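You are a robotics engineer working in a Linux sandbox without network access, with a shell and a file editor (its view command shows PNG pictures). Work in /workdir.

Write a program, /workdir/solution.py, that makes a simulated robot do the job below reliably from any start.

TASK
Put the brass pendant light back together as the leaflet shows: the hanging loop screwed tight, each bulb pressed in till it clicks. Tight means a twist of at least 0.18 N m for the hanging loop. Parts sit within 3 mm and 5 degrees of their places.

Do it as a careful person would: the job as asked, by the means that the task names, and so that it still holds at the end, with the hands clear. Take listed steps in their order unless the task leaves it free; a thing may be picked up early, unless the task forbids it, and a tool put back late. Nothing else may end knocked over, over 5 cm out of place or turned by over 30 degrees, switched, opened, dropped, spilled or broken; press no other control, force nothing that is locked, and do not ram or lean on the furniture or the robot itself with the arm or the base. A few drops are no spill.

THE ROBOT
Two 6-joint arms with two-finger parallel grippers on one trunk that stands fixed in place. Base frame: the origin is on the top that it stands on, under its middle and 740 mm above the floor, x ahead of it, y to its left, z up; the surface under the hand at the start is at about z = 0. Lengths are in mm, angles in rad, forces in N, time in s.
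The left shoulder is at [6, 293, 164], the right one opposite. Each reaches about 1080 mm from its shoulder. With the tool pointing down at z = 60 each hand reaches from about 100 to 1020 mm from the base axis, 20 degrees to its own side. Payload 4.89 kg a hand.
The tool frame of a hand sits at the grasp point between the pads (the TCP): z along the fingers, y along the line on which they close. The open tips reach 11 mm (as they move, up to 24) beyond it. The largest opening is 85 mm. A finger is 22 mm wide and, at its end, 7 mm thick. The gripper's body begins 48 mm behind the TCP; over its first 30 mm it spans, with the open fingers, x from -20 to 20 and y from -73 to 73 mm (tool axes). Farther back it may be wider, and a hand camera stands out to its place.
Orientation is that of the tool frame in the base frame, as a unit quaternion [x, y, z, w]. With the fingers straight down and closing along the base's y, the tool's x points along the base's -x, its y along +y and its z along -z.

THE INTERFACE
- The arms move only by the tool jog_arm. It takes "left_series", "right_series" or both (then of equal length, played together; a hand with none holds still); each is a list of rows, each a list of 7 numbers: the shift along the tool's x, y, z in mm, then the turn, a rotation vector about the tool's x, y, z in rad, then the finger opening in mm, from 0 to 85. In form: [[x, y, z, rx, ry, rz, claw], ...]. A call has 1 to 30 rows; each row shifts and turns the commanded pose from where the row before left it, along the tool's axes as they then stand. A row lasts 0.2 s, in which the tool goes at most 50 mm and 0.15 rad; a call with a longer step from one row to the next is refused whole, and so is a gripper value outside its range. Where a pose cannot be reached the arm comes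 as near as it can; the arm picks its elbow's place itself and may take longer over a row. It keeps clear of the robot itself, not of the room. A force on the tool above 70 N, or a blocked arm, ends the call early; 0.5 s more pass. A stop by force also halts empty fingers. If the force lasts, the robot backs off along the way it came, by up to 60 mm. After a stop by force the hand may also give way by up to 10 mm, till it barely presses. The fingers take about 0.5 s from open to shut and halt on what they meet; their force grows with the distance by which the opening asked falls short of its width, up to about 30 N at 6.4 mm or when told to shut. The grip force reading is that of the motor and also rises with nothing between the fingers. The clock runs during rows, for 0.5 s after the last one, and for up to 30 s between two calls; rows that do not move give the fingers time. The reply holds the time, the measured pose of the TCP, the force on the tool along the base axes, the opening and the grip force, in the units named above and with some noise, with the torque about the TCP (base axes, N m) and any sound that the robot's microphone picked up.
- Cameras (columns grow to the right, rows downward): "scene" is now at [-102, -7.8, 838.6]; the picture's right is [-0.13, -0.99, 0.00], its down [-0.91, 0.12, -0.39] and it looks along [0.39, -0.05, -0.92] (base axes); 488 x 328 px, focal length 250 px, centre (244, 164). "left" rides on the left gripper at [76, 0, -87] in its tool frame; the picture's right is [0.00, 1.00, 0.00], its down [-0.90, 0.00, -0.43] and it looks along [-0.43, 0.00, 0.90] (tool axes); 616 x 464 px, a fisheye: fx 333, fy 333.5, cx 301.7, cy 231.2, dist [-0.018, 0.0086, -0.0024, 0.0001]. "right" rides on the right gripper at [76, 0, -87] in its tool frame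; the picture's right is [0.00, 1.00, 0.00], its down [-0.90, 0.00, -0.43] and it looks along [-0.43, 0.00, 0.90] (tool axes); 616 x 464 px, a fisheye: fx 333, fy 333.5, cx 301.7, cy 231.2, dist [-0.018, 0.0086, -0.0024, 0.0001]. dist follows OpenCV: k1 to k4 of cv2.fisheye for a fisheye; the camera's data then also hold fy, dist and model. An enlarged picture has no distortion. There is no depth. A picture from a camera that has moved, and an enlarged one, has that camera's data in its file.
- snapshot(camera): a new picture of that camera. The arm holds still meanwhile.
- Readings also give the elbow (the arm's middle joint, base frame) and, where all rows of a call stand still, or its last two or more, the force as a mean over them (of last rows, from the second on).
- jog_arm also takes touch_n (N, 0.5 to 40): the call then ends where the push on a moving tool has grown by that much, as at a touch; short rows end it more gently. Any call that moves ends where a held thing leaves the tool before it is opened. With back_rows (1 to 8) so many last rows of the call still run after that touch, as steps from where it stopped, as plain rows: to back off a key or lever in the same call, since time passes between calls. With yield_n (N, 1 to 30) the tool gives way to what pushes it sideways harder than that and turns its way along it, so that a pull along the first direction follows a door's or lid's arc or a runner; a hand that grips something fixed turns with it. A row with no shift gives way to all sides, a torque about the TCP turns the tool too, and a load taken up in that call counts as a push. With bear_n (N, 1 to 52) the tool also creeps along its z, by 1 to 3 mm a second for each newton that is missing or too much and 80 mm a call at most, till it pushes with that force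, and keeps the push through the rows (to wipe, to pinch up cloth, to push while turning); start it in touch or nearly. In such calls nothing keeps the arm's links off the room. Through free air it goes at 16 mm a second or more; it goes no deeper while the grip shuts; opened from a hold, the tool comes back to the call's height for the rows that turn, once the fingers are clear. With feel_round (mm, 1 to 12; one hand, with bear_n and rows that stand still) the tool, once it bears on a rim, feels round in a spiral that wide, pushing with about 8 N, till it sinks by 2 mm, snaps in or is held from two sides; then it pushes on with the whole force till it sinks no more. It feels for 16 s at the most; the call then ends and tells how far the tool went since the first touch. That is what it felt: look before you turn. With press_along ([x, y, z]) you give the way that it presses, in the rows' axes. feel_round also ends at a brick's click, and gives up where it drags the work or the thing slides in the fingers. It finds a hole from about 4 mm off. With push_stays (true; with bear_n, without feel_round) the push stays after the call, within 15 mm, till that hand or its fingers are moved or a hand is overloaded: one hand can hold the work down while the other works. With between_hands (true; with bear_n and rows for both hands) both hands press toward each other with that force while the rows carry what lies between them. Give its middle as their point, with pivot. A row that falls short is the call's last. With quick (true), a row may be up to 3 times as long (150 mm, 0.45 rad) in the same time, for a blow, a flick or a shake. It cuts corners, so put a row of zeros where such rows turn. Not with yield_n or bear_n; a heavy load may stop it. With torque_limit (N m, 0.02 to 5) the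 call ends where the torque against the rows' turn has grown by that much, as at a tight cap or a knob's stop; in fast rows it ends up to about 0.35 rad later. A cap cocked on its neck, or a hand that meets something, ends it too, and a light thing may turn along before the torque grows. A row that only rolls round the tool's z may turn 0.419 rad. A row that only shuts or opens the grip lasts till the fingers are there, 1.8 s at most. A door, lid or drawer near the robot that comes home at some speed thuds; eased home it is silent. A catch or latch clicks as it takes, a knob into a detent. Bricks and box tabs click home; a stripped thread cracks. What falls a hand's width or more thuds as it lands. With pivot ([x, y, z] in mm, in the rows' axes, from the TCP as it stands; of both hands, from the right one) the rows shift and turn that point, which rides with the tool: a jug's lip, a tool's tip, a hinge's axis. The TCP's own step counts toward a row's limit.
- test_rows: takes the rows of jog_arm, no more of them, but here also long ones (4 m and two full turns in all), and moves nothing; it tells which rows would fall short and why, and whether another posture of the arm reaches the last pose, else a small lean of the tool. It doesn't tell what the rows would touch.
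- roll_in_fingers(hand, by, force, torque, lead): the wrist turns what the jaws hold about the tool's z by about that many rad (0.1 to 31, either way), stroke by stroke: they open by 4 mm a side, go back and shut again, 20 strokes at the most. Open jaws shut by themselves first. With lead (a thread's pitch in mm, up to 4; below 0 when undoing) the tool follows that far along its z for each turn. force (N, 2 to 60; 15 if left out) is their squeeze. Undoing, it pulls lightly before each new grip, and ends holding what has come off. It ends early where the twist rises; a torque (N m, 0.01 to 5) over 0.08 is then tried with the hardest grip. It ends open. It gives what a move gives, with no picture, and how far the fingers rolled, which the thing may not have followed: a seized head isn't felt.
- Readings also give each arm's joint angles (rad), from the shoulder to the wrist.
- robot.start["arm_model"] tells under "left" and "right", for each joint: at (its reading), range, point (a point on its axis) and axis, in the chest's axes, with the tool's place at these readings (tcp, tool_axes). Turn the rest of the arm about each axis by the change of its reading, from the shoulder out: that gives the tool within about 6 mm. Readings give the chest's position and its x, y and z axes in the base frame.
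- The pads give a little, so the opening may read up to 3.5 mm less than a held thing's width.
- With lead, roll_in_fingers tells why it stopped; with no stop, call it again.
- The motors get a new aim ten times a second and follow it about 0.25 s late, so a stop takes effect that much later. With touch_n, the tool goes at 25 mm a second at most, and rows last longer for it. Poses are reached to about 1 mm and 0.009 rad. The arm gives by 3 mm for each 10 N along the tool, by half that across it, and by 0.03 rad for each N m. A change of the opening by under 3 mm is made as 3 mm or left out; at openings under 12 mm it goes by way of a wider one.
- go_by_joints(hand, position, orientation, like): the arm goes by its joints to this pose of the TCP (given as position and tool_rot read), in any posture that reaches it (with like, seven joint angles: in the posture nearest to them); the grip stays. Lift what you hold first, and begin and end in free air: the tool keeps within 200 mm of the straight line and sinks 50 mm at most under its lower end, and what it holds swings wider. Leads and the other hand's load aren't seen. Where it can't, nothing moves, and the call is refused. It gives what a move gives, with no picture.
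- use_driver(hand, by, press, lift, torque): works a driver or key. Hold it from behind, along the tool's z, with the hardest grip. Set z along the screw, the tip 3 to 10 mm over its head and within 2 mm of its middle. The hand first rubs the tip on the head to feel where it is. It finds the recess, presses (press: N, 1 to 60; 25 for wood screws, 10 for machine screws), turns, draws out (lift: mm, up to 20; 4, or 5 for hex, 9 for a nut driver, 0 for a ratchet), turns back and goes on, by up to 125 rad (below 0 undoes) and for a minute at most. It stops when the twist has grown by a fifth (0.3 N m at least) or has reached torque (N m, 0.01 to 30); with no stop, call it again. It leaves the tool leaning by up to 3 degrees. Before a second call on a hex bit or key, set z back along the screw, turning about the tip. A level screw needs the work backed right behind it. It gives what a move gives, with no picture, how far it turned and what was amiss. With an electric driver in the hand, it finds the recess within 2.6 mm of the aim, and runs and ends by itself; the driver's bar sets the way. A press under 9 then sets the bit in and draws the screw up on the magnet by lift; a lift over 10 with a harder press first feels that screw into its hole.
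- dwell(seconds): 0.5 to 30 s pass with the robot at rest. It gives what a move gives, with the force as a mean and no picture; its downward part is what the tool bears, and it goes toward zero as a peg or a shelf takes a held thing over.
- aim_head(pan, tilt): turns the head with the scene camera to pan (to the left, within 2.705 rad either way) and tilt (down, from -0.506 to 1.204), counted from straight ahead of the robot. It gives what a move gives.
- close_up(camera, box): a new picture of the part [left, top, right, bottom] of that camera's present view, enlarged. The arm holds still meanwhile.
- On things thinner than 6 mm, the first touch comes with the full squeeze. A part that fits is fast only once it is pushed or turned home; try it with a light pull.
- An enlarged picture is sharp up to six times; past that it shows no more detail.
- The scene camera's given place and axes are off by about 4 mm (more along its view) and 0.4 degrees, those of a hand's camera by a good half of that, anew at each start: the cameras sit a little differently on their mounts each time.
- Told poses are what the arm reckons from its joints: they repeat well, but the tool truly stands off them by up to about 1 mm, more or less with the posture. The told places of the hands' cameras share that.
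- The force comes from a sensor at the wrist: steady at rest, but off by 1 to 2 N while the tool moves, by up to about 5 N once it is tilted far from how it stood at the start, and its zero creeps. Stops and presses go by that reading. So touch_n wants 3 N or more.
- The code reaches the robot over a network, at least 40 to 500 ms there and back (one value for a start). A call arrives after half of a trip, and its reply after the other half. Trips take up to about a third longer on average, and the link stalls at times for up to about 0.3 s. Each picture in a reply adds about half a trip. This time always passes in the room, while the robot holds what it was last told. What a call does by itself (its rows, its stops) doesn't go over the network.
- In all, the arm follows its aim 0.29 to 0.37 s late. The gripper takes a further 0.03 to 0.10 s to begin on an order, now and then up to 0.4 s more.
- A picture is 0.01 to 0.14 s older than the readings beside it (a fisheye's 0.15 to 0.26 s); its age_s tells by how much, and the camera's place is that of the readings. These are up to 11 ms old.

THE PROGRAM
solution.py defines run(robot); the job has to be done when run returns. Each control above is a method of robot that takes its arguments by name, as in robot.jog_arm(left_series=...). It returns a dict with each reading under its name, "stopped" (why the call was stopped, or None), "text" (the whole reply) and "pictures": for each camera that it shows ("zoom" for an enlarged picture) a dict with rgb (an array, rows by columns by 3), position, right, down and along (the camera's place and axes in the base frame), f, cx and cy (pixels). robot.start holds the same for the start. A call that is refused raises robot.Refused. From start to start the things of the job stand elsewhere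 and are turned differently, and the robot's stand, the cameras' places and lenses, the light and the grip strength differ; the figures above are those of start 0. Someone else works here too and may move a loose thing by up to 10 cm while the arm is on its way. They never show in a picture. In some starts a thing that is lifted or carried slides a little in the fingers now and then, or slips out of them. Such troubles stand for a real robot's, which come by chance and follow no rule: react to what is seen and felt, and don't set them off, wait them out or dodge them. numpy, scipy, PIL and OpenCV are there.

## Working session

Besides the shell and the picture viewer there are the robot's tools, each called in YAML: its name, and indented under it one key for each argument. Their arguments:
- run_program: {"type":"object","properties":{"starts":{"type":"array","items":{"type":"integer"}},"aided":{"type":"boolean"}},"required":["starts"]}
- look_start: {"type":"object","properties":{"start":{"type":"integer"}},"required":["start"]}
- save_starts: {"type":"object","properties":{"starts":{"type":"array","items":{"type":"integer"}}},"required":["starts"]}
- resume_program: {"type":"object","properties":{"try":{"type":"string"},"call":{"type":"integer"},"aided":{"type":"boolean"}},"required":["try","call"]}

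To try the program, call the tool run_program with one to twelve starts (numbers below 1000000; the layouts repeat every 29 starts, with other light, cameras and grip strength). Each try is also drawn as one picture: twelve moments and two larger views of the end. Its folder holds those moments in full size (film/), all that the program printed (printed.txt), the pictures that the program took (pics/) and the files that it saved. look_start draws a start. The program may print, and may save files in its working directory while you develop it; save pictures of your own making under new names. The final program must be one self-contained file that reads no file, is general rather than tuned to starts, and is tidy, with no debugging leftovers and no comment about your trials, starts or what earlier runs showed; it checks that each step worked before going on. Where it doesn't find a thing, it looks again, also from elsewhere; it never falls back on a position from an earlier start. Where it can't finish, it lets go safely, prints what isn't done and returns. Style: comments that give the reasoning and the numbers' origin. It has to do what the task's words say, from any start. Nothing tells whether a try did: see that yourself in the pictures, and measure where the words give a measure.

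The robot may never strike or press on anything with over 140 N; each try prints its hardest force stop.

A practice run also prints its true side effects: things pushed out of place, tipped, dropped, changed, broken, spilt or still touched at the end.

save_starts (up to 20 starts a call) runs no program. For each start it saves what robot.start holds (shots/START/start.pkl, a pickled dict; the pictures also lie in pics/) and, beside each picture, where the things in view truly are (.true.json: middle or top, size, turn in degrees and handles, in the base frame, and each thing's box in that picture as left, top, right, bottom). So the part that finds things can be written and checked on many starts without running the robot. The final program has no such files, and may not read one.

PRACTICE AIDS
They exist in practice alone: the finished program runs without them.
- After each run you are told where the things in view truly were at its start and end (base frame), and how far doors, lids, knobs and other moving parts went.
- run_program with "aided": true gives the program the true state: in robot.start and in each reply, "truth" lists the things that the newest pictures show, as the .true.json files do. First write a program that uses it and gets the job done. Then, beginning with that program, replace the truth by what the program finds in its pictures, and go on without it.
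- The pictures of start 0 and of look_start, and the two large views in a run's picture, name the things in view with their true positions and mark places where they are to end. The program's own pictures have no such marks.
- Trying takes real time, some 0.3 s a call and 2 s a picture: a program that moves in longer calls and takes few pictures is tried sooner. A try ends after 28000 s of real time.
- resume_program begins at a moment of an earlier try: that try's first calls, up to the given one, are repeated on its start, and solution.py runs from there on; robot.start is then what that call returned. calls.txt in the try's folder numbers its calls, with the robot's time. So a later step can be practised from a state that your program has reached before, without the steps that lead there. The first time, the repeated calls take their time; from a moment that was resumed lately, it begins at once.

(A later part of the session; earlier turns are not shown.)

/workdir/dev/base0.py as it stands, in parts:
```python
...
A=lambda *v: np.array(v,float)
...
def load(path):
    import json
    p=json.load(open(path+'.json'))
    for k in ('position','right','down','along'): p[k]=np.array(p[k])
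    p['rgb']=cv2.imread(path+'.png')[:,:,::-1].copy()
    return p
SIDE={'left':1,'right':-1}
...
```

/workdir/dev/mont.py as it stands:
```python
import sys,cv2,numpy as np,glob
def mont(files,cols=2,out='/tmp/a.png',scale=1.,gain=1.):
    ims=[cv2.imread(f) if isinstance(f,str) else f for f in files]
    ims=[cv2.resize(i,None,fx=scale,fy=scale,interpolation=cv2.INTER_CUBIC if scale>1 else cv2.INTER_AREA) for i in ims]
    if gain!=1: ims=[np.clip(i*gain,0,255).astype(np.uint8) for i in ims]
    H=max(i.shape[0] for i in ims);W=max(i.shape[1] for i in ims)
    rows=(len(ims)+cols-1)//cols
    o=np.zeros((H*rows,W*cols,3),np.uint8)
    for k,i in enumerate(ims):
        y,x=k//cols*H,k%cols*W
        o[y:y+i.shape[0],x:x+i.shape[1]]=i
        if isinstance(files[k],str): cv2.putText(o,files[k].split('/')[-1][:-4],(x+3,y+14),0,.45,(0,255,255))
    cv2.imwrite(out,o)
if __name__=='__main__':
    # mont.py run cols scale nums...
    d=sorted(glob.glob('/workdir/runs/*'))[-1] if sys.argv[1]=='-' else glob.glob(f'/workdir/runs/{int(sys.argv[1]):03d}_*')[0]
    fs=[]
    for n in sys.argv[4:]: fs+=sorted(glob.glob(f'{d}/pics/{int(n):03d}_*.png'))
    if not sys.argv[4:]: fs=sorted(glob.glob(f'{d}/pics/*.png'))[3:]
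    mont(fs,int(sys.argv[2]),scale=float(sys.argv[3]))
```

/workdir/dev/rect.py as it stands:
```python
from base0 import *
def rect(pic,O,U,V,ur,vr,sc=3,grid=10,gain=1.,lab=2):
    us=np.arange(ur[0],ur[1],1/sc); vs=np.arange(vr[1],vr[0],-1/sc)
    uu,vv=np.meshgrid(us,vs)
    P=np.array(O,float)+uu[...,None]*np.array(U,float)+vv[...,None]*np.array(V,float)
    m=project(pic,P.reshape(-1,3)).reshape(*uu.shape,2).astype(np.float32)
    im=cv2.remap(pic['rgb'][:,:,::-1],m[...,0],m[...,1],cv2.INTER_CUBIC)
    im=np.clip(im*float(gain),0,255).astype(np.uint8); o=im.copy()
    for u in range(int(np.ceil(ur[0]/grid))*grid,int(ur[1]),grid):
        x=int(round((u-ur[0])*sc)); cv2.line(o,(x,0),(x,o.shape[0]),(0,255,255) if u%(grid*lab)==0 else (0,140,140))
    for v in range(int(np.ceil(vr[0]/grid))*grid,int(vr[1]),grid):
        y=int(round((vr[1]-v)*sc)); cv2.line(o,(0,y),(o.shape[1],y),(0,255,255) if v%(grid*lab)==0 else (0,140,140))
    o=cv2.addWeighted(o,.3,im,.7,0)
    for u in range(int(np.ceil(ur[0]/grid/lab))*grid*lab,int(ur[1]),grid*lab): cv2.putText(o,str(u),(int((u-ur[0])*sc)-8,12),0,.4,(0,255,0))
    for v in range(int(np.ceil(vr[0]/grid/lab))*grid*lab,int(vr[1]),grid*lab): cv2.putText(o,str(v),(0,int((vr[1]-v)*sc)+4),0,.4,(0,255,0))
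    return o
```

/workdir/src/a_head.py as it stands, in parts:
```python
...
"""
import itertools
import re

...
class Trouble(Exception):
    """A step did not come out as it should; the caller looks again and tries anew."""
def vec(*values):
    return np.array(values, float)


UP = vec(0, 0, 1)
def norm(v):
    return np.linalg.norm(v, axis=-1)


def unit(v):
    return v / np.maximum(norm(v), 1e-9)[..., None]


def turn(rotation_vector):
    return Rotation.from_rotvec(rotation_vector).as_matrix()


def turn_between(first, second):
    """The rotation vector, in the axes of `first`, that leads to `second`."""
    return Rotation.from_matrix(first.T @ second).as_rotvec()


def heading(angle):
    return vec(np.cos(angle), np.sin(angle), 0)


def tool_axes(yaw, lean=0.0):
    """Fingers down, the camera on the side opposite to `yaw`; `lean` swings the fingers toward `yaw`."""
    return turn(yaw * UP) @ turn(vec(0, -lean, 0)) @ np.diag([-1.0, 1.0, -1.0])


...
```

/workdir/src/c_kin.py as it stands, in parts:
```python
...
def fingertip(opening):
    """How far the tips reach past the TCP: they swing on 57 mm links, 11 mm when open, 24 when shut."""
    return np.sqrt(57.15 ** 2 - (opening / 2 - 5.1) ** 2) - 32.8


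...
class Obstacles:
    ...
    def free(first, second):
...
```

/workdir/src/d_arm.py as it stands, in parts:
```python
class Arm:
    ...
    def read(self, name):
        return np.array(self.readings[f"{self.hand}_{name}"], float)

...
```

View /tmp/a6.png

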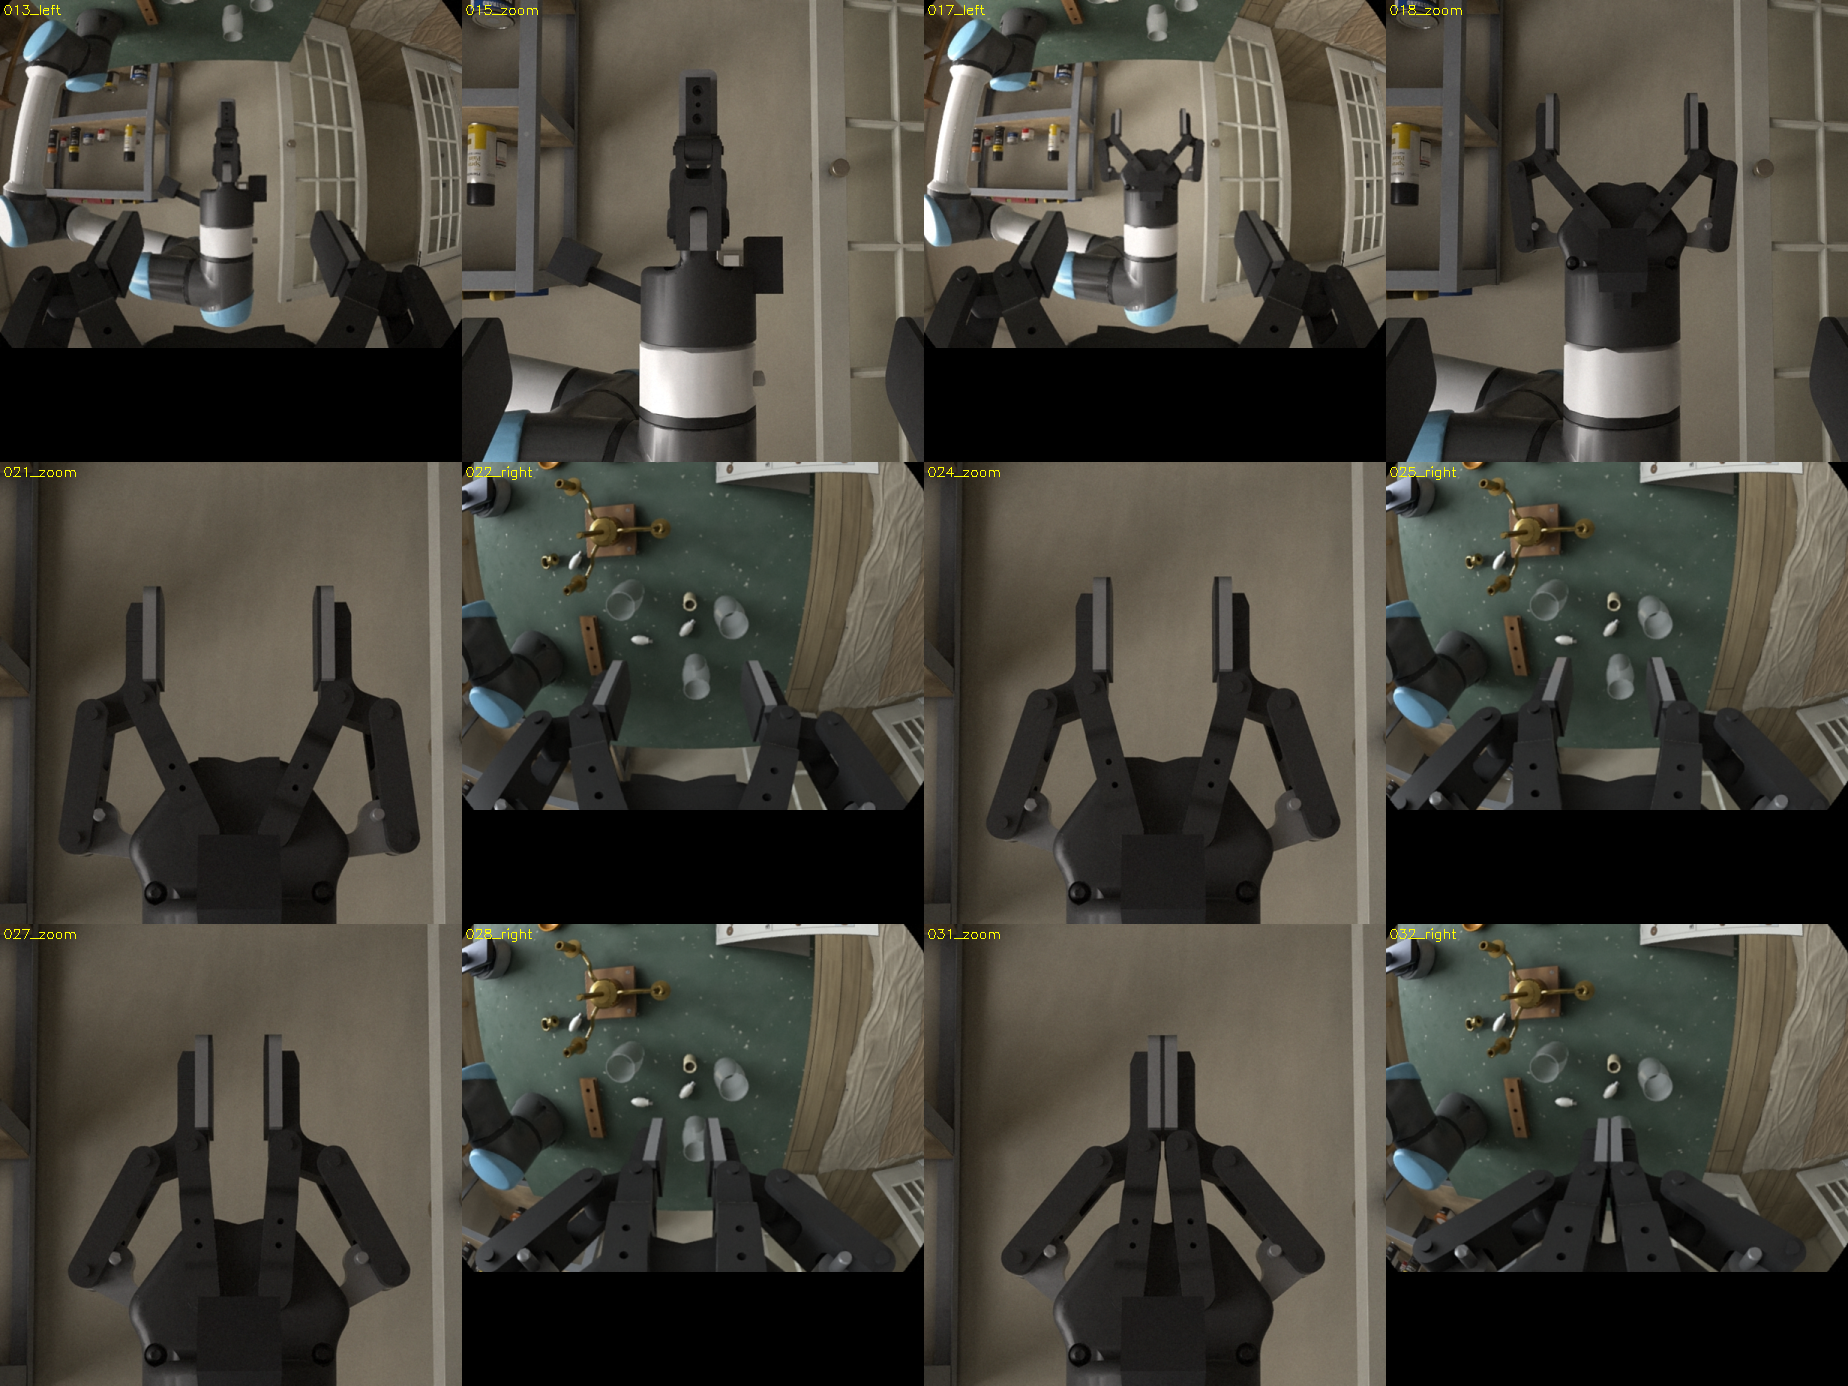

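```bash
cd /workdir/dev; python3 mont.py 7 6 0.5 8 14 17 33 39 42 44 47 58 64 67 78 84 102 108 110 121 126 128 139 145 147; cp /tmp/a.png /tmp/a7.png; python3 mont.py 8 4 0.7 5 6 7 8 9 10 12 13 18 19 23 26; cp /tmp/a.png /tmp/a8.png
```

```text
(no output)
```

View /tmp/a7.png

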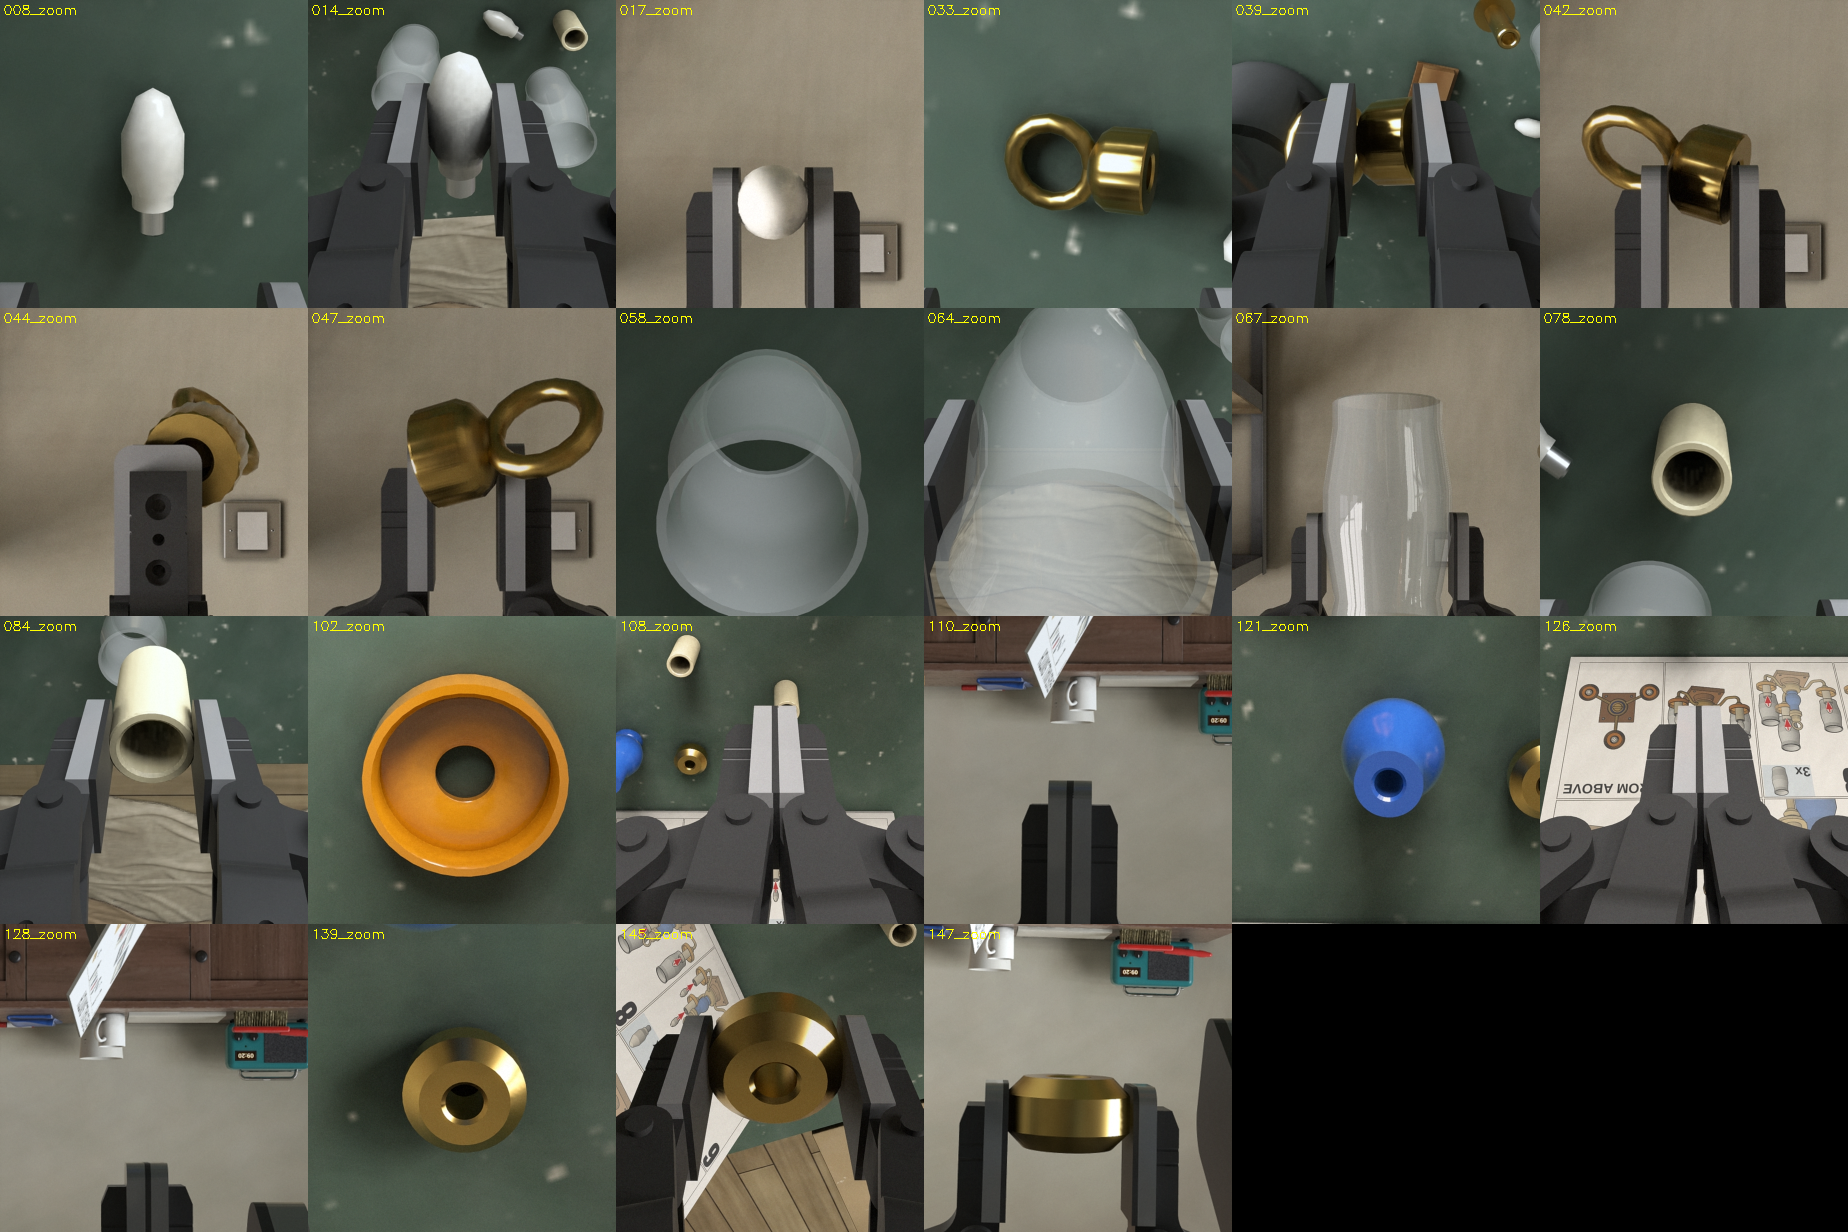

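View /tmp/a8.png

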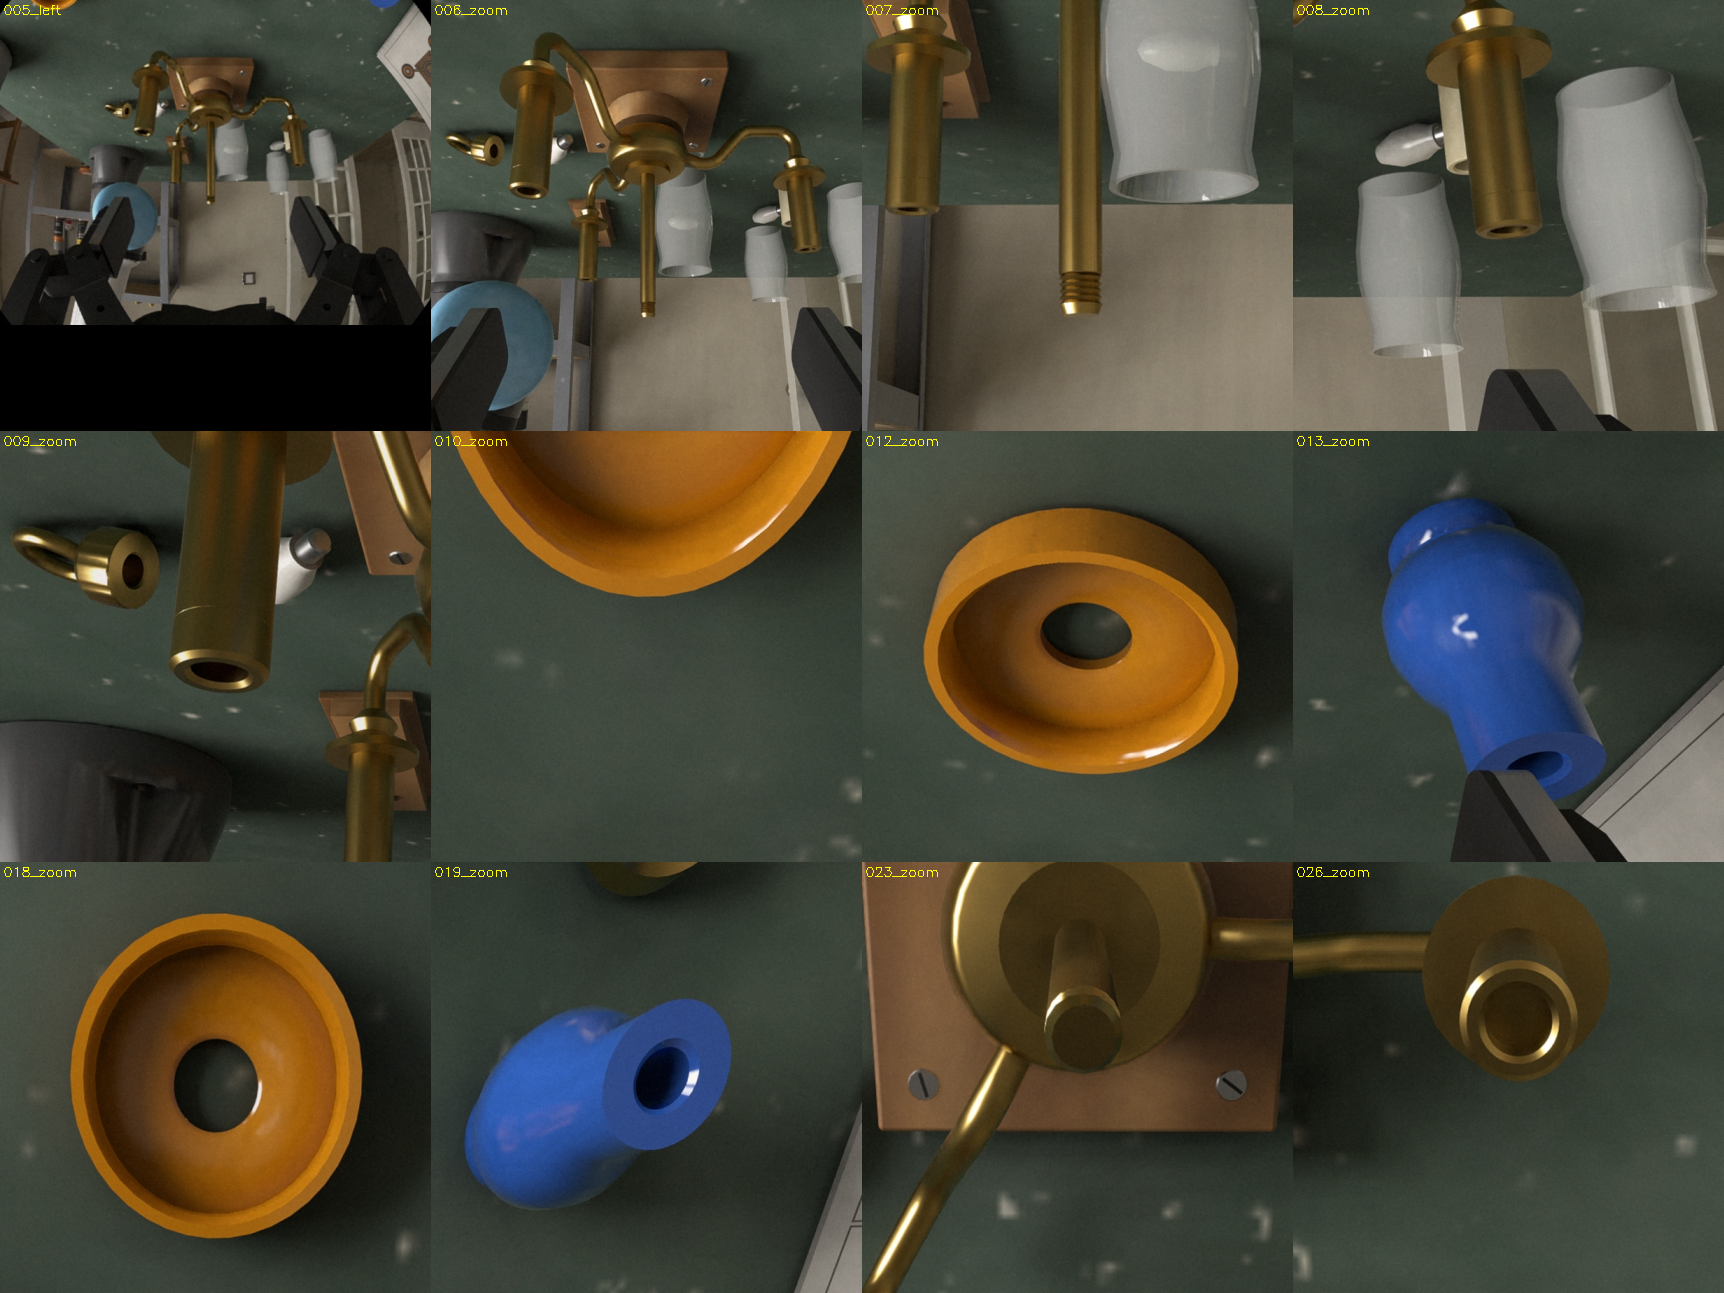

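```bash
cd /workdir/runs/008_start11; cat pics/022_left.json; echo; cat pics/023_zoom.json; echo; cat pics/025_left.json; echo; cat pics/026_zoom.json; echo; sed -n 18,30p calls.txt | cut -c1-250; cat printed.txt | tail -12; cat ../../dev/e4.py; grep -n -A12 "== dish" ../007_start11/printed.txt | cut -c1-260
```

```text
{"position": [298.9, -100.8, 316.9], "right": [1.0, 0.0029, 0.0016], "down": [0.0019, -0.9041, 0.4272], "along": [0.0027, -0.4272, -0.9041], "f": 333.0, "cx": 301.7, "cy": 231.2, "fy": 333.5, "dist": [-0.018, 0.0086, -0.0024, 0.0001], "model": "fisheye", "age_s": 0.203}
{"position": [299.0, -100.5, 316.8], "right": [1.0, 0.0028, 0.0014], "down": [0.002, -0.9036, 0.4283], "along": [0.0025, -0.4283, -0.9036], "f": 1732.1, "cx": 311.7, "cy": 710.2, "age_s": 0.225}
{"position": [403.3, -100.5, 296.4], "right": [1.0, 0.003, -0.0], "down": [0.0028, -0.9036, 0.4285], "along": [0.0012, -0.4285, -0.9036], "f": 333.0, "cx": 301.7, "cy": 231.2, "fy": 333.5, "dist": [-0.018, 0.0086, -0.0024, 0.0001], "model": "fisheye", "age_s": 0.209}
{"position": [403.1, -100.4, 296.5], "right": [1.0, 0.0031, 0.0009], "down": [0.0025, -0.9035, 0.4286], "along": [0.0021, -0.4285, -0.9035], "f": 1721.3, "cx": 312.1, "cy": 730.4, "age_s": 0.198}
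18 16.0 s jog_arm
19 16.1 s snapshot
20 16.3 s close_up
21 17.7 s jog_arm
22 17.8 s snapshot
23 18.0 s close_up
24 19.0 s jog_arm
25 19.9 s jog_arm
26 20.8 s jog_arm
27 21.7 s jog_arm
28 22.6 s jog_arm
29 23.6 s jog_arm
30 24.5 s jog_arm
[0.706, 0.708, 0.001, 0.0] [0.852, 0.471, 0.0, 1.333, 1.805, 1.574, -0.716]
t=37.3 left to [ 404.  -175.1  210. ] err [ 0.   0.1 -0.2] 0.0048 F [0.3, -0.2, 0.0] w 85.1 stop None pics []
[0.706, 0.708, -0.001, -0.004] [0.85, 0.475, 0.0, 1.326, 1.794, 1.569, -0.717]
t=38.2 left to [ 404.  -175.1  210. ] err [ 0.  -0.  -0.2] 0.0051 F [0.4, -0.5, -0.1] w 85.1 stop None pics []
[0.706, 0.708, -0.001, -0.004] [0.85, 0.475, 0.0, 1.328, 1.794, 1.569, -0.717]
t=39.1 left to [ 404.  -175.1  210. ] err [ 0.  -0.  -0.2] 0.0048 F [0.3, -0.2, -0.1] w 85.1 stop None pics []
[0.706, 0.708, -0.001, -0.004] [0.85, 0.475, 0.0, 1.328, 1.794, 1.569, -0.717]
t=40.0 left to [ 404.  -175.1  210. ] err [ 0.  -0.  -0.1] 0.0044 F [0.3, -0.4, 0.0] w 85.1 stop None pics []
[0.706, 0.708, -0.001, -0.003] [0.85, 0.475, 0.0, 1.328, 1.794, 1.569, -0.717]
{'stopped': None, 'text': 'every row is in reach', 'every row is in reach': '', 'pictures': {}}
{'stopped': None, 'text': 'every row is in reach', 'every row is in reach': '', 'pictures': {}}
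{'stopped': None, 'text': 'left hand would fall short: row 3, 4 (row 3: joint 6 at its end (1 is at the shoulder); short by 1.0 mm and 1.658 rad; no clear posture reaches the last pose from here)', 'left hand would fall short': 'row 3, 4 (row 3: joint 6 at its end (1 is at the shoulder); short by 1.0 mm and 1.658 rad; no clear posture reaches the last pose from here)', 'pictures': {}}
def run(robot):
    b=Bot(robot)
    jmove(b,'right',[450,-500,400],tool_rot(0))
    C=A(300,-135,110)
    jmove(b,'left',[330,150,330],tool_rot(-1.57))
    jmove(b,'left',*cam_pose(C+A(0,260,80),C)); robot.snapshot(camera='left')
    zoom_at(robot,'left',b.pose('left'),C-A(0,0,15),150)
    for P in (C+A(0,0,25),C+A(104,0,0),C+A(-52,90,0)): zoom_at(robot,'left',b.pose('left'),P,62)
    zoom_at(robot,'left',b.pose('left'),A(304,42,7),60)
    jmove(b,'left',*cam_pose(A(300,200,170),A(330,42,15))); 
    zoom_at(robot,'left',b.pose('left'),A(304,42,7),60);zoom_at(robot,'left',b.pose('left'),A(404,74,35),70)
    jmove(b,'left',[330,100,300],tool_rot(-1.57))
    jmove(b,'left',[304,42-76,160],tool_rot(-1.57))
    robot.snapshot(camera='left'); zoom_at(robot,'left',b.pose('left'),A(304,42,7),55);zoom_at(robot,'left',b.pose('left'),A(404,74,50),55)
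    jmove(b,'left',[300,-135-40,230],tool_rot(-1.57))
    robot.snapshot(camera='left'); zoom_at(robot,'left',b.pose('left'),C+A(0,0,50),55)
    jmove(b,'left',[404,-135-40,210],tool_rot(-1.57))
    robot.snapshot(camera='left'); zoom_at(robot,'left',b.pose('left'),C+A(104,0,20),55)
    # small steps
    p,R=b.cmd['left']
    for d in ([.3,0,0],[.3,0,0],[.3,0,0],[-.3,0,0],[-.3,0,0],[-.3,0,0],[0,.3,0],[0,.3,0],[0,.3,0],[0,-.5,0],[0,-.5,0],[0,0,.5],[0,0,-.5]):
        p=p+d; b.move('left',p,R); print(b.r['left_tool_rot'],b.r['left_joint angles'])
    for d in ([.003,0,0],[.003,0,0],[.003,0,0],[-.003,0,0],[-.003,0,0],[-.003,0,0],[0,.003,0],[0,.003,0],[0,.003,0],[0,-.003,0],[0,-.003,0]):
        R=rotv(d)@R; b.move('left',p,R); print(b.r['left_tool_rot'],b.r['left_joint angles'])
    print(robot.test_rows(left_series=[[0,0,100,0,0,0,85],[0,0,100,0,0,0,85],[0,0,20,0,0,0,85]]))
    print(robot.test_rows(left_series=[[0,0,10,0,0,0,85]]))
    print(robot.test_rows(left_series=[[0,0,-100,0,0,0,85],[0,0,0,0,0,2,85],[0,0,0,0,0,2,85],[500,0,0,0,0,0,85]]))
69:== dish
70-t=123.2 left J to [182 233 330] q [ 0.35 -0.78  2.08  1.3   1.57  0.35] err [-0.4  0.   0.1] 0.0060 stop None
71-t=125.0 left to [182.   233.   115.41] err [-0.9   0.2   0.59] 0.0049 F [0.2, 0.0, 0.4] w 80.5 stop None pics []
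72-t=126.5 left to [182.   233.    20.41] err [-0.1  -0.2  58.79] 0.0040 F [0.1, -0.1, 0.0] w 80.5 stop None pics []
73-    time_s: 126.5 | left_position: [181.9, 232.8, 79.2] | left_tool_rot: [0.002, 1.0, 0.0, 0.0] | left_contact_force: [0.1, -0.1, 0.0] | left_moment: [0.02, 0.03, 0.01] | left_width: 80.5 | left_grasp_force: 0.0 | left_joint angles: [0.353, -0.709, 0.0, 2.7
74-t=127.4 left to [182.   233.    20.41] err [-0.2  -0.2  58.69] 0.0045 F [-0.5, -0.1, -0.2] w 0.0 stop None pics []
75-    time_s: 127.4 | left_position: [181.8, 232.8, 79.1] | left_tool_rot: [0.002, 1.0, 0.0, 0.001] | left_contact_force: [-0.5, -0.1, -0.2] | left_moment: [0.02, -0.06, 0.01] | left_width: 0.0 | left_grasp_force: 20.8 | left_joint angles: [0.353, -0.709, 0.0
76-0.0 20.8
77-t=129.9 left to [182 233 330] err [ 0.2  0.4 -0.4] 0.0063 F [0.2, 0.5, -0.4] w 0.0 stop None pics []
78-t=133.4 left J to [400 200 400] q [ 0.24 -0.25  1.65  1.4   1.57  1.81] err [ 0.9  0.9 -0.4] 0.0093 stop None
79-t=136.5 left J to [182 233 330] q [ 0.35 -0.78  2.08  1.3   1.57  0.35] err [ 0.4  0.5 -0.4] 0.0045 stop None
80-t=138.4 left to [182.   233.    30.41] err [-0.1   0.5  47.69] 0.0075 F [-0.1, 0.2, 0.4] w 0.0 stop None pics []
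81-    time_s: 138.4 | left_position: [181.9, 233.5, 78.1] | left_tool_rot: [-0.003, 1.0, 0.001, -0.002] | left_contact_force: [-0.1, 0.2, 0.4] | left_moment: [-0.05, -0.03, 0.01] | left_width: 0.0 | left_grasp_force: 21.4 | left_joint angles: [0.347, -0.705, 
```

```bash
cd /workdir/dev; cat > /tmp/r.py <<'E'
import sys; sys.path.insert(0,'/workdir/dev')
from rect import *; from mont import mont
d='/workdir/runs/008_start11/pics/'
ims=[]
for n,P,ur,vr in (('013',A(404,74,0),(-30,30),(-8,80)),('012',A(304,42,0),(-36,36),(-20,35))):
    p=load(d+n+'_zoom'); v=unit((P-p['position'])*A(1,1,0)); U=np.cross(v,Z)
    ims.append(rect(p,P,U,Z,ur,vr,7,5,1.3))
d='/workdir/runs/007_start11/pics/'
p=load(d+'033_zoom'); ims.append(rect(p,A(150,-179,9),A(np.cos(-168/57.3),np.sin(-168/57.3),0),A(np.cos(-78/57.3),np.sin(-78/57.3),0),(-30,35),(-25,25),9,5,1.3))
mont(ims,3)
E
python3 /tmp/r.py
```

```text
(no output)
```

View /tmp/a.png

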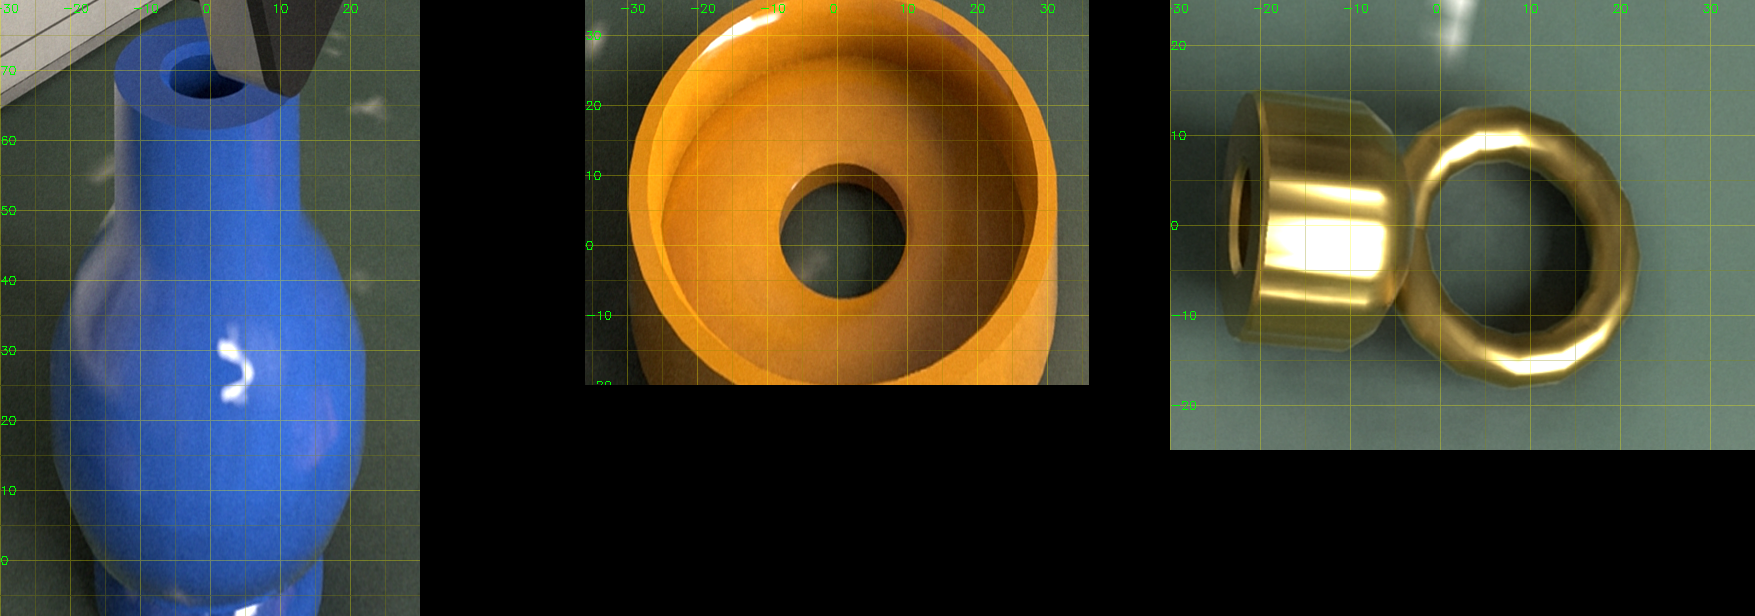

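```bash
cd /workdir/src; cat > e_camera.py <<'E'
# ----------------------------------------------------------------------------------------------
# Pictures
# ----------------------------------------------------------------------------------------------

# A hand camera's nominal place and axes (right, down, along) in the tool's axes, and its lens.
MOUNT = vec(75.7, 0, -87)
MOUNT_AXES = np.array([[0, 1, 0], [-0.9028, 0, -0.43], [-0.43, 0, 0.9028]]).T


class Picture:
    """A picture with its camera: a pinhole, or a fisheye where `dist` is given."""

    def __init__(self, data):
        self.rgb = np.asarray(data["rgb"], np.float32)
        self.position = np.array(data["position"], float)
        self.axes = np.array([data["right"], data["down"], data["along"]], float).T
        self.focal, self.centre = vec(data["f"], data.get("fy", data["f"])), vec(data["cx"], data["cy"])
        self.dist = data.get("dist")
        self.size = vec(self.rgb.shape[1], self.rgb.shape[0])

    def placed(self, position, axes):
        """The same picture with its camera at another pose, as for another frame of reference."""
        moved = copy.copy(self)
        moved.position, moved.axes = position, axes
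        return moved

    def bent(self, angle):
        return np.polyval([*self.dist[::-1], 1], angle ** 2)

    def project(self, points):
        local = (points - self.position) @ self.axes
        if self.dist is None:
            return local[..., :2] / np.maximum(local[..., 2:], 1e-6) * self.focal + self.centre
        angle = np.arctan2(norm(local[..., :2]), local[..., 2])
        return unit(local[..., :2]) * (angle * self.bent(angle))[..., None] * self.focal + self.centre

    def rays(self, pixels):
        flat = (pixels - self.centre) / self.focal
        angle = np.arctan(norm(flat))
        if self.dist is not None:
            for _ in range(5):
                angle = norm(flat) / self.bent(angle)
        return np.concatenate([unit(flat) * np.sin(angle)[..., None], np.cos(angle)[..., None]], -1) @ self.axes.T

    def shows(self, pixels, border=2):
        return ((pixels >= border) & (pixels <= self.size - 1 - border)).all(-1)

    def box(self, points, margin):
        """A square for close_up round these points, kept inside the picture."""
        pixels = self.project(points)
        low, high = pixels.min(0), pixels.max(0)
        # An enlarged picture is sharp up to six times, so a smaller box would gain nothing.
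        side = np.clip((high - low).max() + 2 * margin, self.size[0] / 6, self.size[1] - 2)
        corner = np.clip((low + high - side) / 2, 0, self.size - 1 - side)
        return [int(v) for v in (*corner, *(corner + side))]


def sample(image, pixels):
    """The image between its pixels; zero outside."""
    flat = pixels.reshape(-1, 2).astype(np.float32)
    count = len(flat)
    flat = np.resize(flat, (-(-count // 1000), 1000, 2))
    values = cv2.remap(image, flat, None, cv2.INTER_LINEAR, borderMode=cv2.BORDER_CONSTANT)
    return values.reshape(-1, *image.shape[2:])[:count].reshape(*pixels.shape[:-1], *image.shape[2:])


def edge_field(image, blur):
    """For each pixel (a, b, c): an edge with the normal (x, y) scores a x² + b x y + c y², up to 1.

    The colour gradient is measured against the strongest one close by, so that a faint outline
    counts about as much as a glint, and against the picture's own grain.
    """
    smooth = cv2.GaussianBlur(image, (0, 0), blur)
    x, y = (cv2.Sobel(smooth, cv2.CV_32F, *order, scale=blur / 8) for order in ((1, 0), (0, 1)))
    field = np.dstack([(x * x).sum(2), 2 * (x * y).sum(2), (y * y).sum(2)])
    power = field[..., 0] + field[..., 2]
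    width = 2 * int(1.5 * blur + 0.5) + 1
    peak = cv2.dilate(power, cv2.getStructuringElement(cv2.MORPH_ELLIPSE, (width, width)))
    return field / (peak + 8 * np.percentile(power[::4, ::4], 35) + 3)[..., None]


def fit_outline(picture, outline, posed, reach, levers):
    """Moves a model till its edges lie on the picture's. Returns its values and the share of edges found.

    outline(camera): points on the edges that a camera at that place sees, and the edges' directions
    posed(values):   the model's origin and axes for some values, all zero at the first guess
    reach, levers:   for each value how far to search, and how many mm of edge one unit of it moves
    """
    values, reach, levers = np.zeros(len(reach)), np.array(reach, float), np.array(levers, float)
    per_mm = picture.focal[0] / norm(posed(values)[0] - picture.position)
    # The steps shrink from about a sixth of the reach to a fraction of a pixel.
    step = max((reach * levers).max() / (12 if len(reach) < 3 else 6), 0.5 / per_mm)
    counts, fields = np.ceil(reach * levers / step).astype(int), {}
    candidates = [values]
    while True:
        blur = round(max(1.3, 0.65 * step * per_mm), 1)
        if blur not in fields:
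            fields[blur] = edge_field(picture.rgb, blur)
        moves = np.array(list(itertools.product(*(range(-n, n + 1) for n in counts)))) * step / levers
        found = []
        for values in candidates:
            origin, axes = posed(values)
            points, directions = outline((picture.position - origin) @ axes)

            def seen(change, shift=0.0):
                origin, axes = posed(values + change)
                return picture.project(origin + (points + shift) @ axes.T)

            pixels = seen(0)
            x, y = unit(seen(0, 0.1 * directions) - pixels).T
            weights = np.stack([y * y, -x * y, x * x], 1).astype(np.float32)
            slopes = np.array([(seen(change) - seen(-change)) / (2 * change.sum()) for change in np.diag(1 / levers)])
            shown = max(picture.shows(pixels).sum(), len(pixels) / 2, 1)
            scores = (sample(fields[blur], pixels + np.tensordot(moves, slopes, 1)) * weights).sum((1, 2)) / shown
            # The best few separate peaks are followed up, as the first steps are coarse.
            for _ in range(3 if len(candidates) == 1 and step * per_mm > 2.5 else 1):
                best = scores.argmax()
                found.append((scores[best], values + moves[best]))
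                scores[(abs(moves - moves[best]) * levers).max(1) < 2.1 * step] = -1
        found.sort(key=lambda pair: -pair[0])
        if step * per_mm < 0.3:
            return found[0][1], float(found[0][0])
        candidates = [values for _, values in found[:3 if step * per_mm > 2.5 else 1]]
        step, counts = step / 2, np.full(len(reach), 3 if len(reach) < 4 else 2)


class Solid:
    """A body that is round about its z axis, from the corners (height, radius) of its cut face."""

    CELL = 0.2

    def __init__(self, *corners):
        self.corners = np.array(corners, float)
        self.low = self.corners[:, 0].min()
        cells = np.round((self.corners[:, ::-1] - vec(0, self.low)) / self.CELL).astype(np.int32) + [0, 1]
        self.mask = np.zeros(cells.max(0)[::-1] + 2, np.uint8)
        cv2.fillPoly(self.mask, [cells], 1)
        # A little is taken off, so that a line of sight which grazes the surface stays free.
        self.mask = cv2.erode(self.mask, np.ones((3, 3), np.uint8))

    def holds(self, points):
        row = np.clip((points[..., 2] - self.low) / self.CELL + 1.5, 0, self.mask.shape[0] - 1).astype(int)
        column = np.clip(norm(points[..., :2]) / self.CELL + 0.5, 0, self.mask.shape[1] - 1).astype(int)
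        return self.mask[row, column] > 0

    def edges(self, camera, spacing=1.5):
        """Points and directions on the creases and on the outline as seen from `camera`, hidden ones too."""
        corners, bearing, away = self.corners, np.arctan2(camera[1], camera[0]), max(norm(camera[:2]), 1e-6)
        sides = np.roll(corners, -1, 0) - corners
        normals = unit(np.stack([-sides[:, 1], sides[:, 0]], 1))
        points, directions = [np.zeros((0, 3))], [np.zeros((0, 3))]
        for (height, radius), side, normal, before in zip(corners, sides, normals, np.roll(normals, 1, 0)):
            if radius > 0:
                angles = np.linspace(0, 2 * np.pi, int(2 * np.pi * radius / spacing), endpoint=False)
                facing = [n[0] * (camera[2] - height) + n[1] * (away * np.cos(angles) - radius) for n in (before, normal)]
                crease = normal @ before < 0.8
                angles = bearing + angles[(facing[0] * facing[1] < 0) | crease & (np.maximum(*facing) > 0)]
                points.append(radius * headings(angles) + height * UP)
                directions.append(headings(angles + np.pi / 2))
            if abs(normal[1]) > 1e-6 and max(radius, radius + side[1]) > 0:
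                cosine = (normal[1] * radius + normal[0] * (height - camera[2])) / (normal[1] * away)
                count = int(norm(side) / spacing + 0.5)
                for sign in (-1, 1) if abs(cosine) < 1 and count else ():
                    out = heading(bearing + sign * np.arccos(cosine))
                    run = side[0] * UP + side[1] * out
                    points.append(radius * out + height * UP + np.outer((np.arange(count) + 0.5) / count, run))
                    directions.append(np.tile(unit(run), (count, 1)))
        return np.vstack(points), np.vstack(directions)


class Ring:
    """The ring of the hanging loop, in the plane of y and z."""

    def __init__(self, height, radius, tube):
        self.middle, self.radius, self.tube = height * UP, radius, tube

    def holds(self, points):
        return np.hypot(norm((points - self.middle)[..., 1:]) - self.radius, points[..., 0]) < self.tube - 0.3

    def edges(self, camera, spacing=1.5):
        outward = headings(np.arange(0, 2 * np.pi, spacing / self.radius))[:, [2, 0, 1]]
        line, directions = self.middle + self.radius * outward, np.cross(vec(1, 0, 0), outward)
        aside = self.tube * unit(np.cross(directions, camera - line))
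        return np.vstack([line + aside, line - aside]), np.vstack([directions, directions])


def outline_of(bodies, screens=(), spacing=1.5):
    """The outline function for fit_outline: the edges of `bodies` that neither they nor `screens` hide."""
    def outline(camera):
        points, directions = (np.vstack(found) for found in zip(*(body.edges(camera, spacing) for body in bodies)))
        sight = points[:, None] + unit(camera - points)[:, None] * np.r_[0:6:0.5, 6:70:1.0, 70:120:2.0][:, None]
        hidden = np.any([body.holds(sight).any(1) for body in (*bodies, *screens)], 0)
        return points[~hidden], directions[~hidden]
    return outline


def find_mount(picture, opening):
    """A hand camera's true place and axes in the tool's axes, from the light strips on the pads' sides.

    The strips lie 11 mm to the camera's side of the tool, 1.45 to 6.65 mm behind the pads' faces,
    and end 37 mm behind the fingertips.
    """
    tip, half = fingertip(opening), opening / 2
    points, outward = [], []
    for side in (-1, 1):
        for z in np.linspace(tip - 34, tip - 11, 24):
            points += [(11, side * (half + 1.45), z), (11, side * (half + 6.65), z)]
            outward += [(0, -side, 0), (0, side, 0)]
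        points += [(11, side * (half + y), tip - 37) for y in np.linspace(2.8, 5.4, 6)]
        outward += [(0, 0, -1)] * 6
    points, outward, grey = np.array(points), np.array(outward, float), picture.rgb.mean(2)

    def camera(error):
        return picture.placed(MOUNT + error[:3], turn(error[3:6]) @ MOUNT_AXES)

    pixels = camera(np.zeros(6)).project(points)
    along = unit(camera(np.zeros(6)).project(points + 0.1 * np.cross(outward, vec(1, 0, 0))) - pixels)
    normals = along[:, ::-1] * vec(1, -1)
    normals *= np.sign(((camera(np.zeros(6)).project(points + 0.1 * outward) - pixels) * normals).sum(1))[:, None]

    def contrast(error):
        pixels = camera(error).project(points)
        return np.minimum(sample(grey, pixels - 2 * normals) - sample(grey, pixels + 2 * normals), 60).mean()

    steps = np.arange(-6, 6.1, 0.75)
    error = max((np.r_[MOUNT_AXES @ shift, 0, 0, 0, 0] for shift in itertools.product(steps, steps, (-4, 0, 4))), key=contrast)
    for reach in (4, 2.5, 2):
        offsets = np.arange(-reach - 3, reach + 3.01, 0.25)
        pixels = camera(error).project(points)
        fall = -gaussian_filter1d(sample(grey, pixels[:, None] + offsets[:, None] * normals[:, None]), 4, axis=1, order=1)
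        fall[:, abs(offsets) > reach] = 0
        weight = np.maximum(fall - 0.5 * fall.max(1, keepdims=True), 0) * (abs(offsets - offsets[fall.argmax(1), None]) < 2)
        edges = pixels + normals * (weight @ offsets / np.maximum(weight.sum(1), 1e-9))[:, None]

        def misfit(error):
            # error[6] lets blur widen the strips. The mount is off by some 2.5 mm and 0.003 rad.
            off = ((camera(error).project(points) - edges) * normals).sum(1) + error[6]
            return np.r_[off / 0.4, error[:3] / 2.5, error[3:6] / 0.003, error[6] / 0.3]

        error = least_squares(misfit, error, loss="soft_l1").x
    if np.median(abs(misfit(error))) > 1.5:
        raise Trouble("the pads are not seen clearly")
    return camera(error).position, camera(error).axes


E
python3 - <<'E'
import re
s=open('/workdir/src/a_head.py').read()
s=s.replace("import itertools\n","import copy\nimport itertools\n")
s=s.replace('''def tool_axes(yaw''','''def headings(angles):
    return np.stack([np.cos(angles), np.sin(angles), 0 * angles], -1)


def tool_axes(yaw''')
open('/workdir/src/a_head.py','w').write(s)
E
cat > /workdir/dev/lib.py <<'E'
import glob, os
for _f in sorted(glob.glob('/workdir/src/[a-x]_*.py')): exec(compile(open(_f).read(),_f,'exec'),globals())
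np.set_printoptions(precision=2, suppress=True, linewidth=170)
import pickle, json, time
from mont import mont
def loadpic(path):
    p=json.load(open(path+'.json')); p['rgb']=cv2.imread(path+'.png')[:,:,::-1].copy(); return Picture(p)
def rundir(n): return glob.glob(f'/workdir/runs/{n:03d}_*')[0]
def runpic(n,k): return loadpic(glob.glob(f'{rundir(n)}/pics/{k:03d}_*.png')[0][:-4])
def startof(s): return pickle.load(open(f'/workdir/shots/{s}/start.pkl','rb'))
def mounted(pic,mount):
    "told camera pose -> calibrated"
    R=pic.axes@MOUNT_AXES.T; tcp=pic.position-R@MOUNT
    return pic.placed(tcp+R@mount[0],R@mount[1]),tcp,R
def draw(pic,outline,origin,axes,im=None,col=(0,0,255),gain=1.):
    if im is None: im=np.clip(pic.rgb[:,:,::-1]*gain,0,255).astype(np.uint8).copy()
    P,_=outline((pic.position-origin)@axes)
    for u,v in pic.project(origin+P@axes.T): cv2.circle(im,(int(u*16),int(v*16)),14,col,-1,cv2.LINE_AA,4)
    return im
def label(im,t):
    cv2.putText(im,t,(4,im.shape[0]-8),0,.7,(0,255,255),2); return im
E
cd /workdir/dev; cat > /tmp/t.py <<'E'
import sys; sys.path.insert(0,'/workdir/dev')
from lib import *
st=startof(11); M={}
for h in SIDE:
    t=time.time(); M[h]=find_mount(Picture(st['pictures'][h]),st[h+'_width']); print(M[h][0]-MOUNT,turn_between(MOUNT_AXES,M[h][1])*1000,time.time()-t)
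ROD=Solid((48,0),(48,29),(55,29),(60,18),(60,5),(158,5),(159.5,4.0),(159.5,0))
SOCK=Solid((60,0),(60,17.5),(63,17.5),(63,8.4),(114.2,8.4),(115,7.6),(115,6),(114,5.1),(105,5.1),(105,0))
ims=[]
for k,body,g in ((23,ROD,vec(300,-130,0)),(26,SOCK,vec(405,-130,0)),(7,ROD,vec(300,-130,0)),(8,SOCK,vec(405,-130,0))):
    p,_,_=mounted(runpic(8,k),M['left']); o=outline_of([body]); t=time.time()
    if k>10: v,s=fit_outline(p,o,lambda v:(g+vec(*v,0),np.eye(3)),(8,8),(1,1)); P=g+vec(*v,0)
    else: P=PP[body]
    if k>10: PP=globals().setdefault('PP',{}); PP[body]=P
    print(P,s,time.time()-t); ims.append(draw(p,o,P,np.eye(3),gain=1.5))
mont(ims,2)
E
python3 /tmp/t.py
```

```text
[-2.19 -0.71  3.14] [-0.02  2.45  1.  ] 0.10610604286193848
[-0.87  1.49 -2.54] [ 0.13  0.75 -1.18] 0.1018822193145752
[ 299.33 -131.21    0.  ] 0.38004722748415537 0.11801743507385254
[ 404.08 -131.17    0.  ] 0.35297289286574274 0.0960080623626709
[ 299.33 -131.21    0.  ] 0.35297289286574274 4.291534423828125e-06
[ 404.08 -131.17    0.  ] 0.35297289286574274 3.5762786865234375e-06
```

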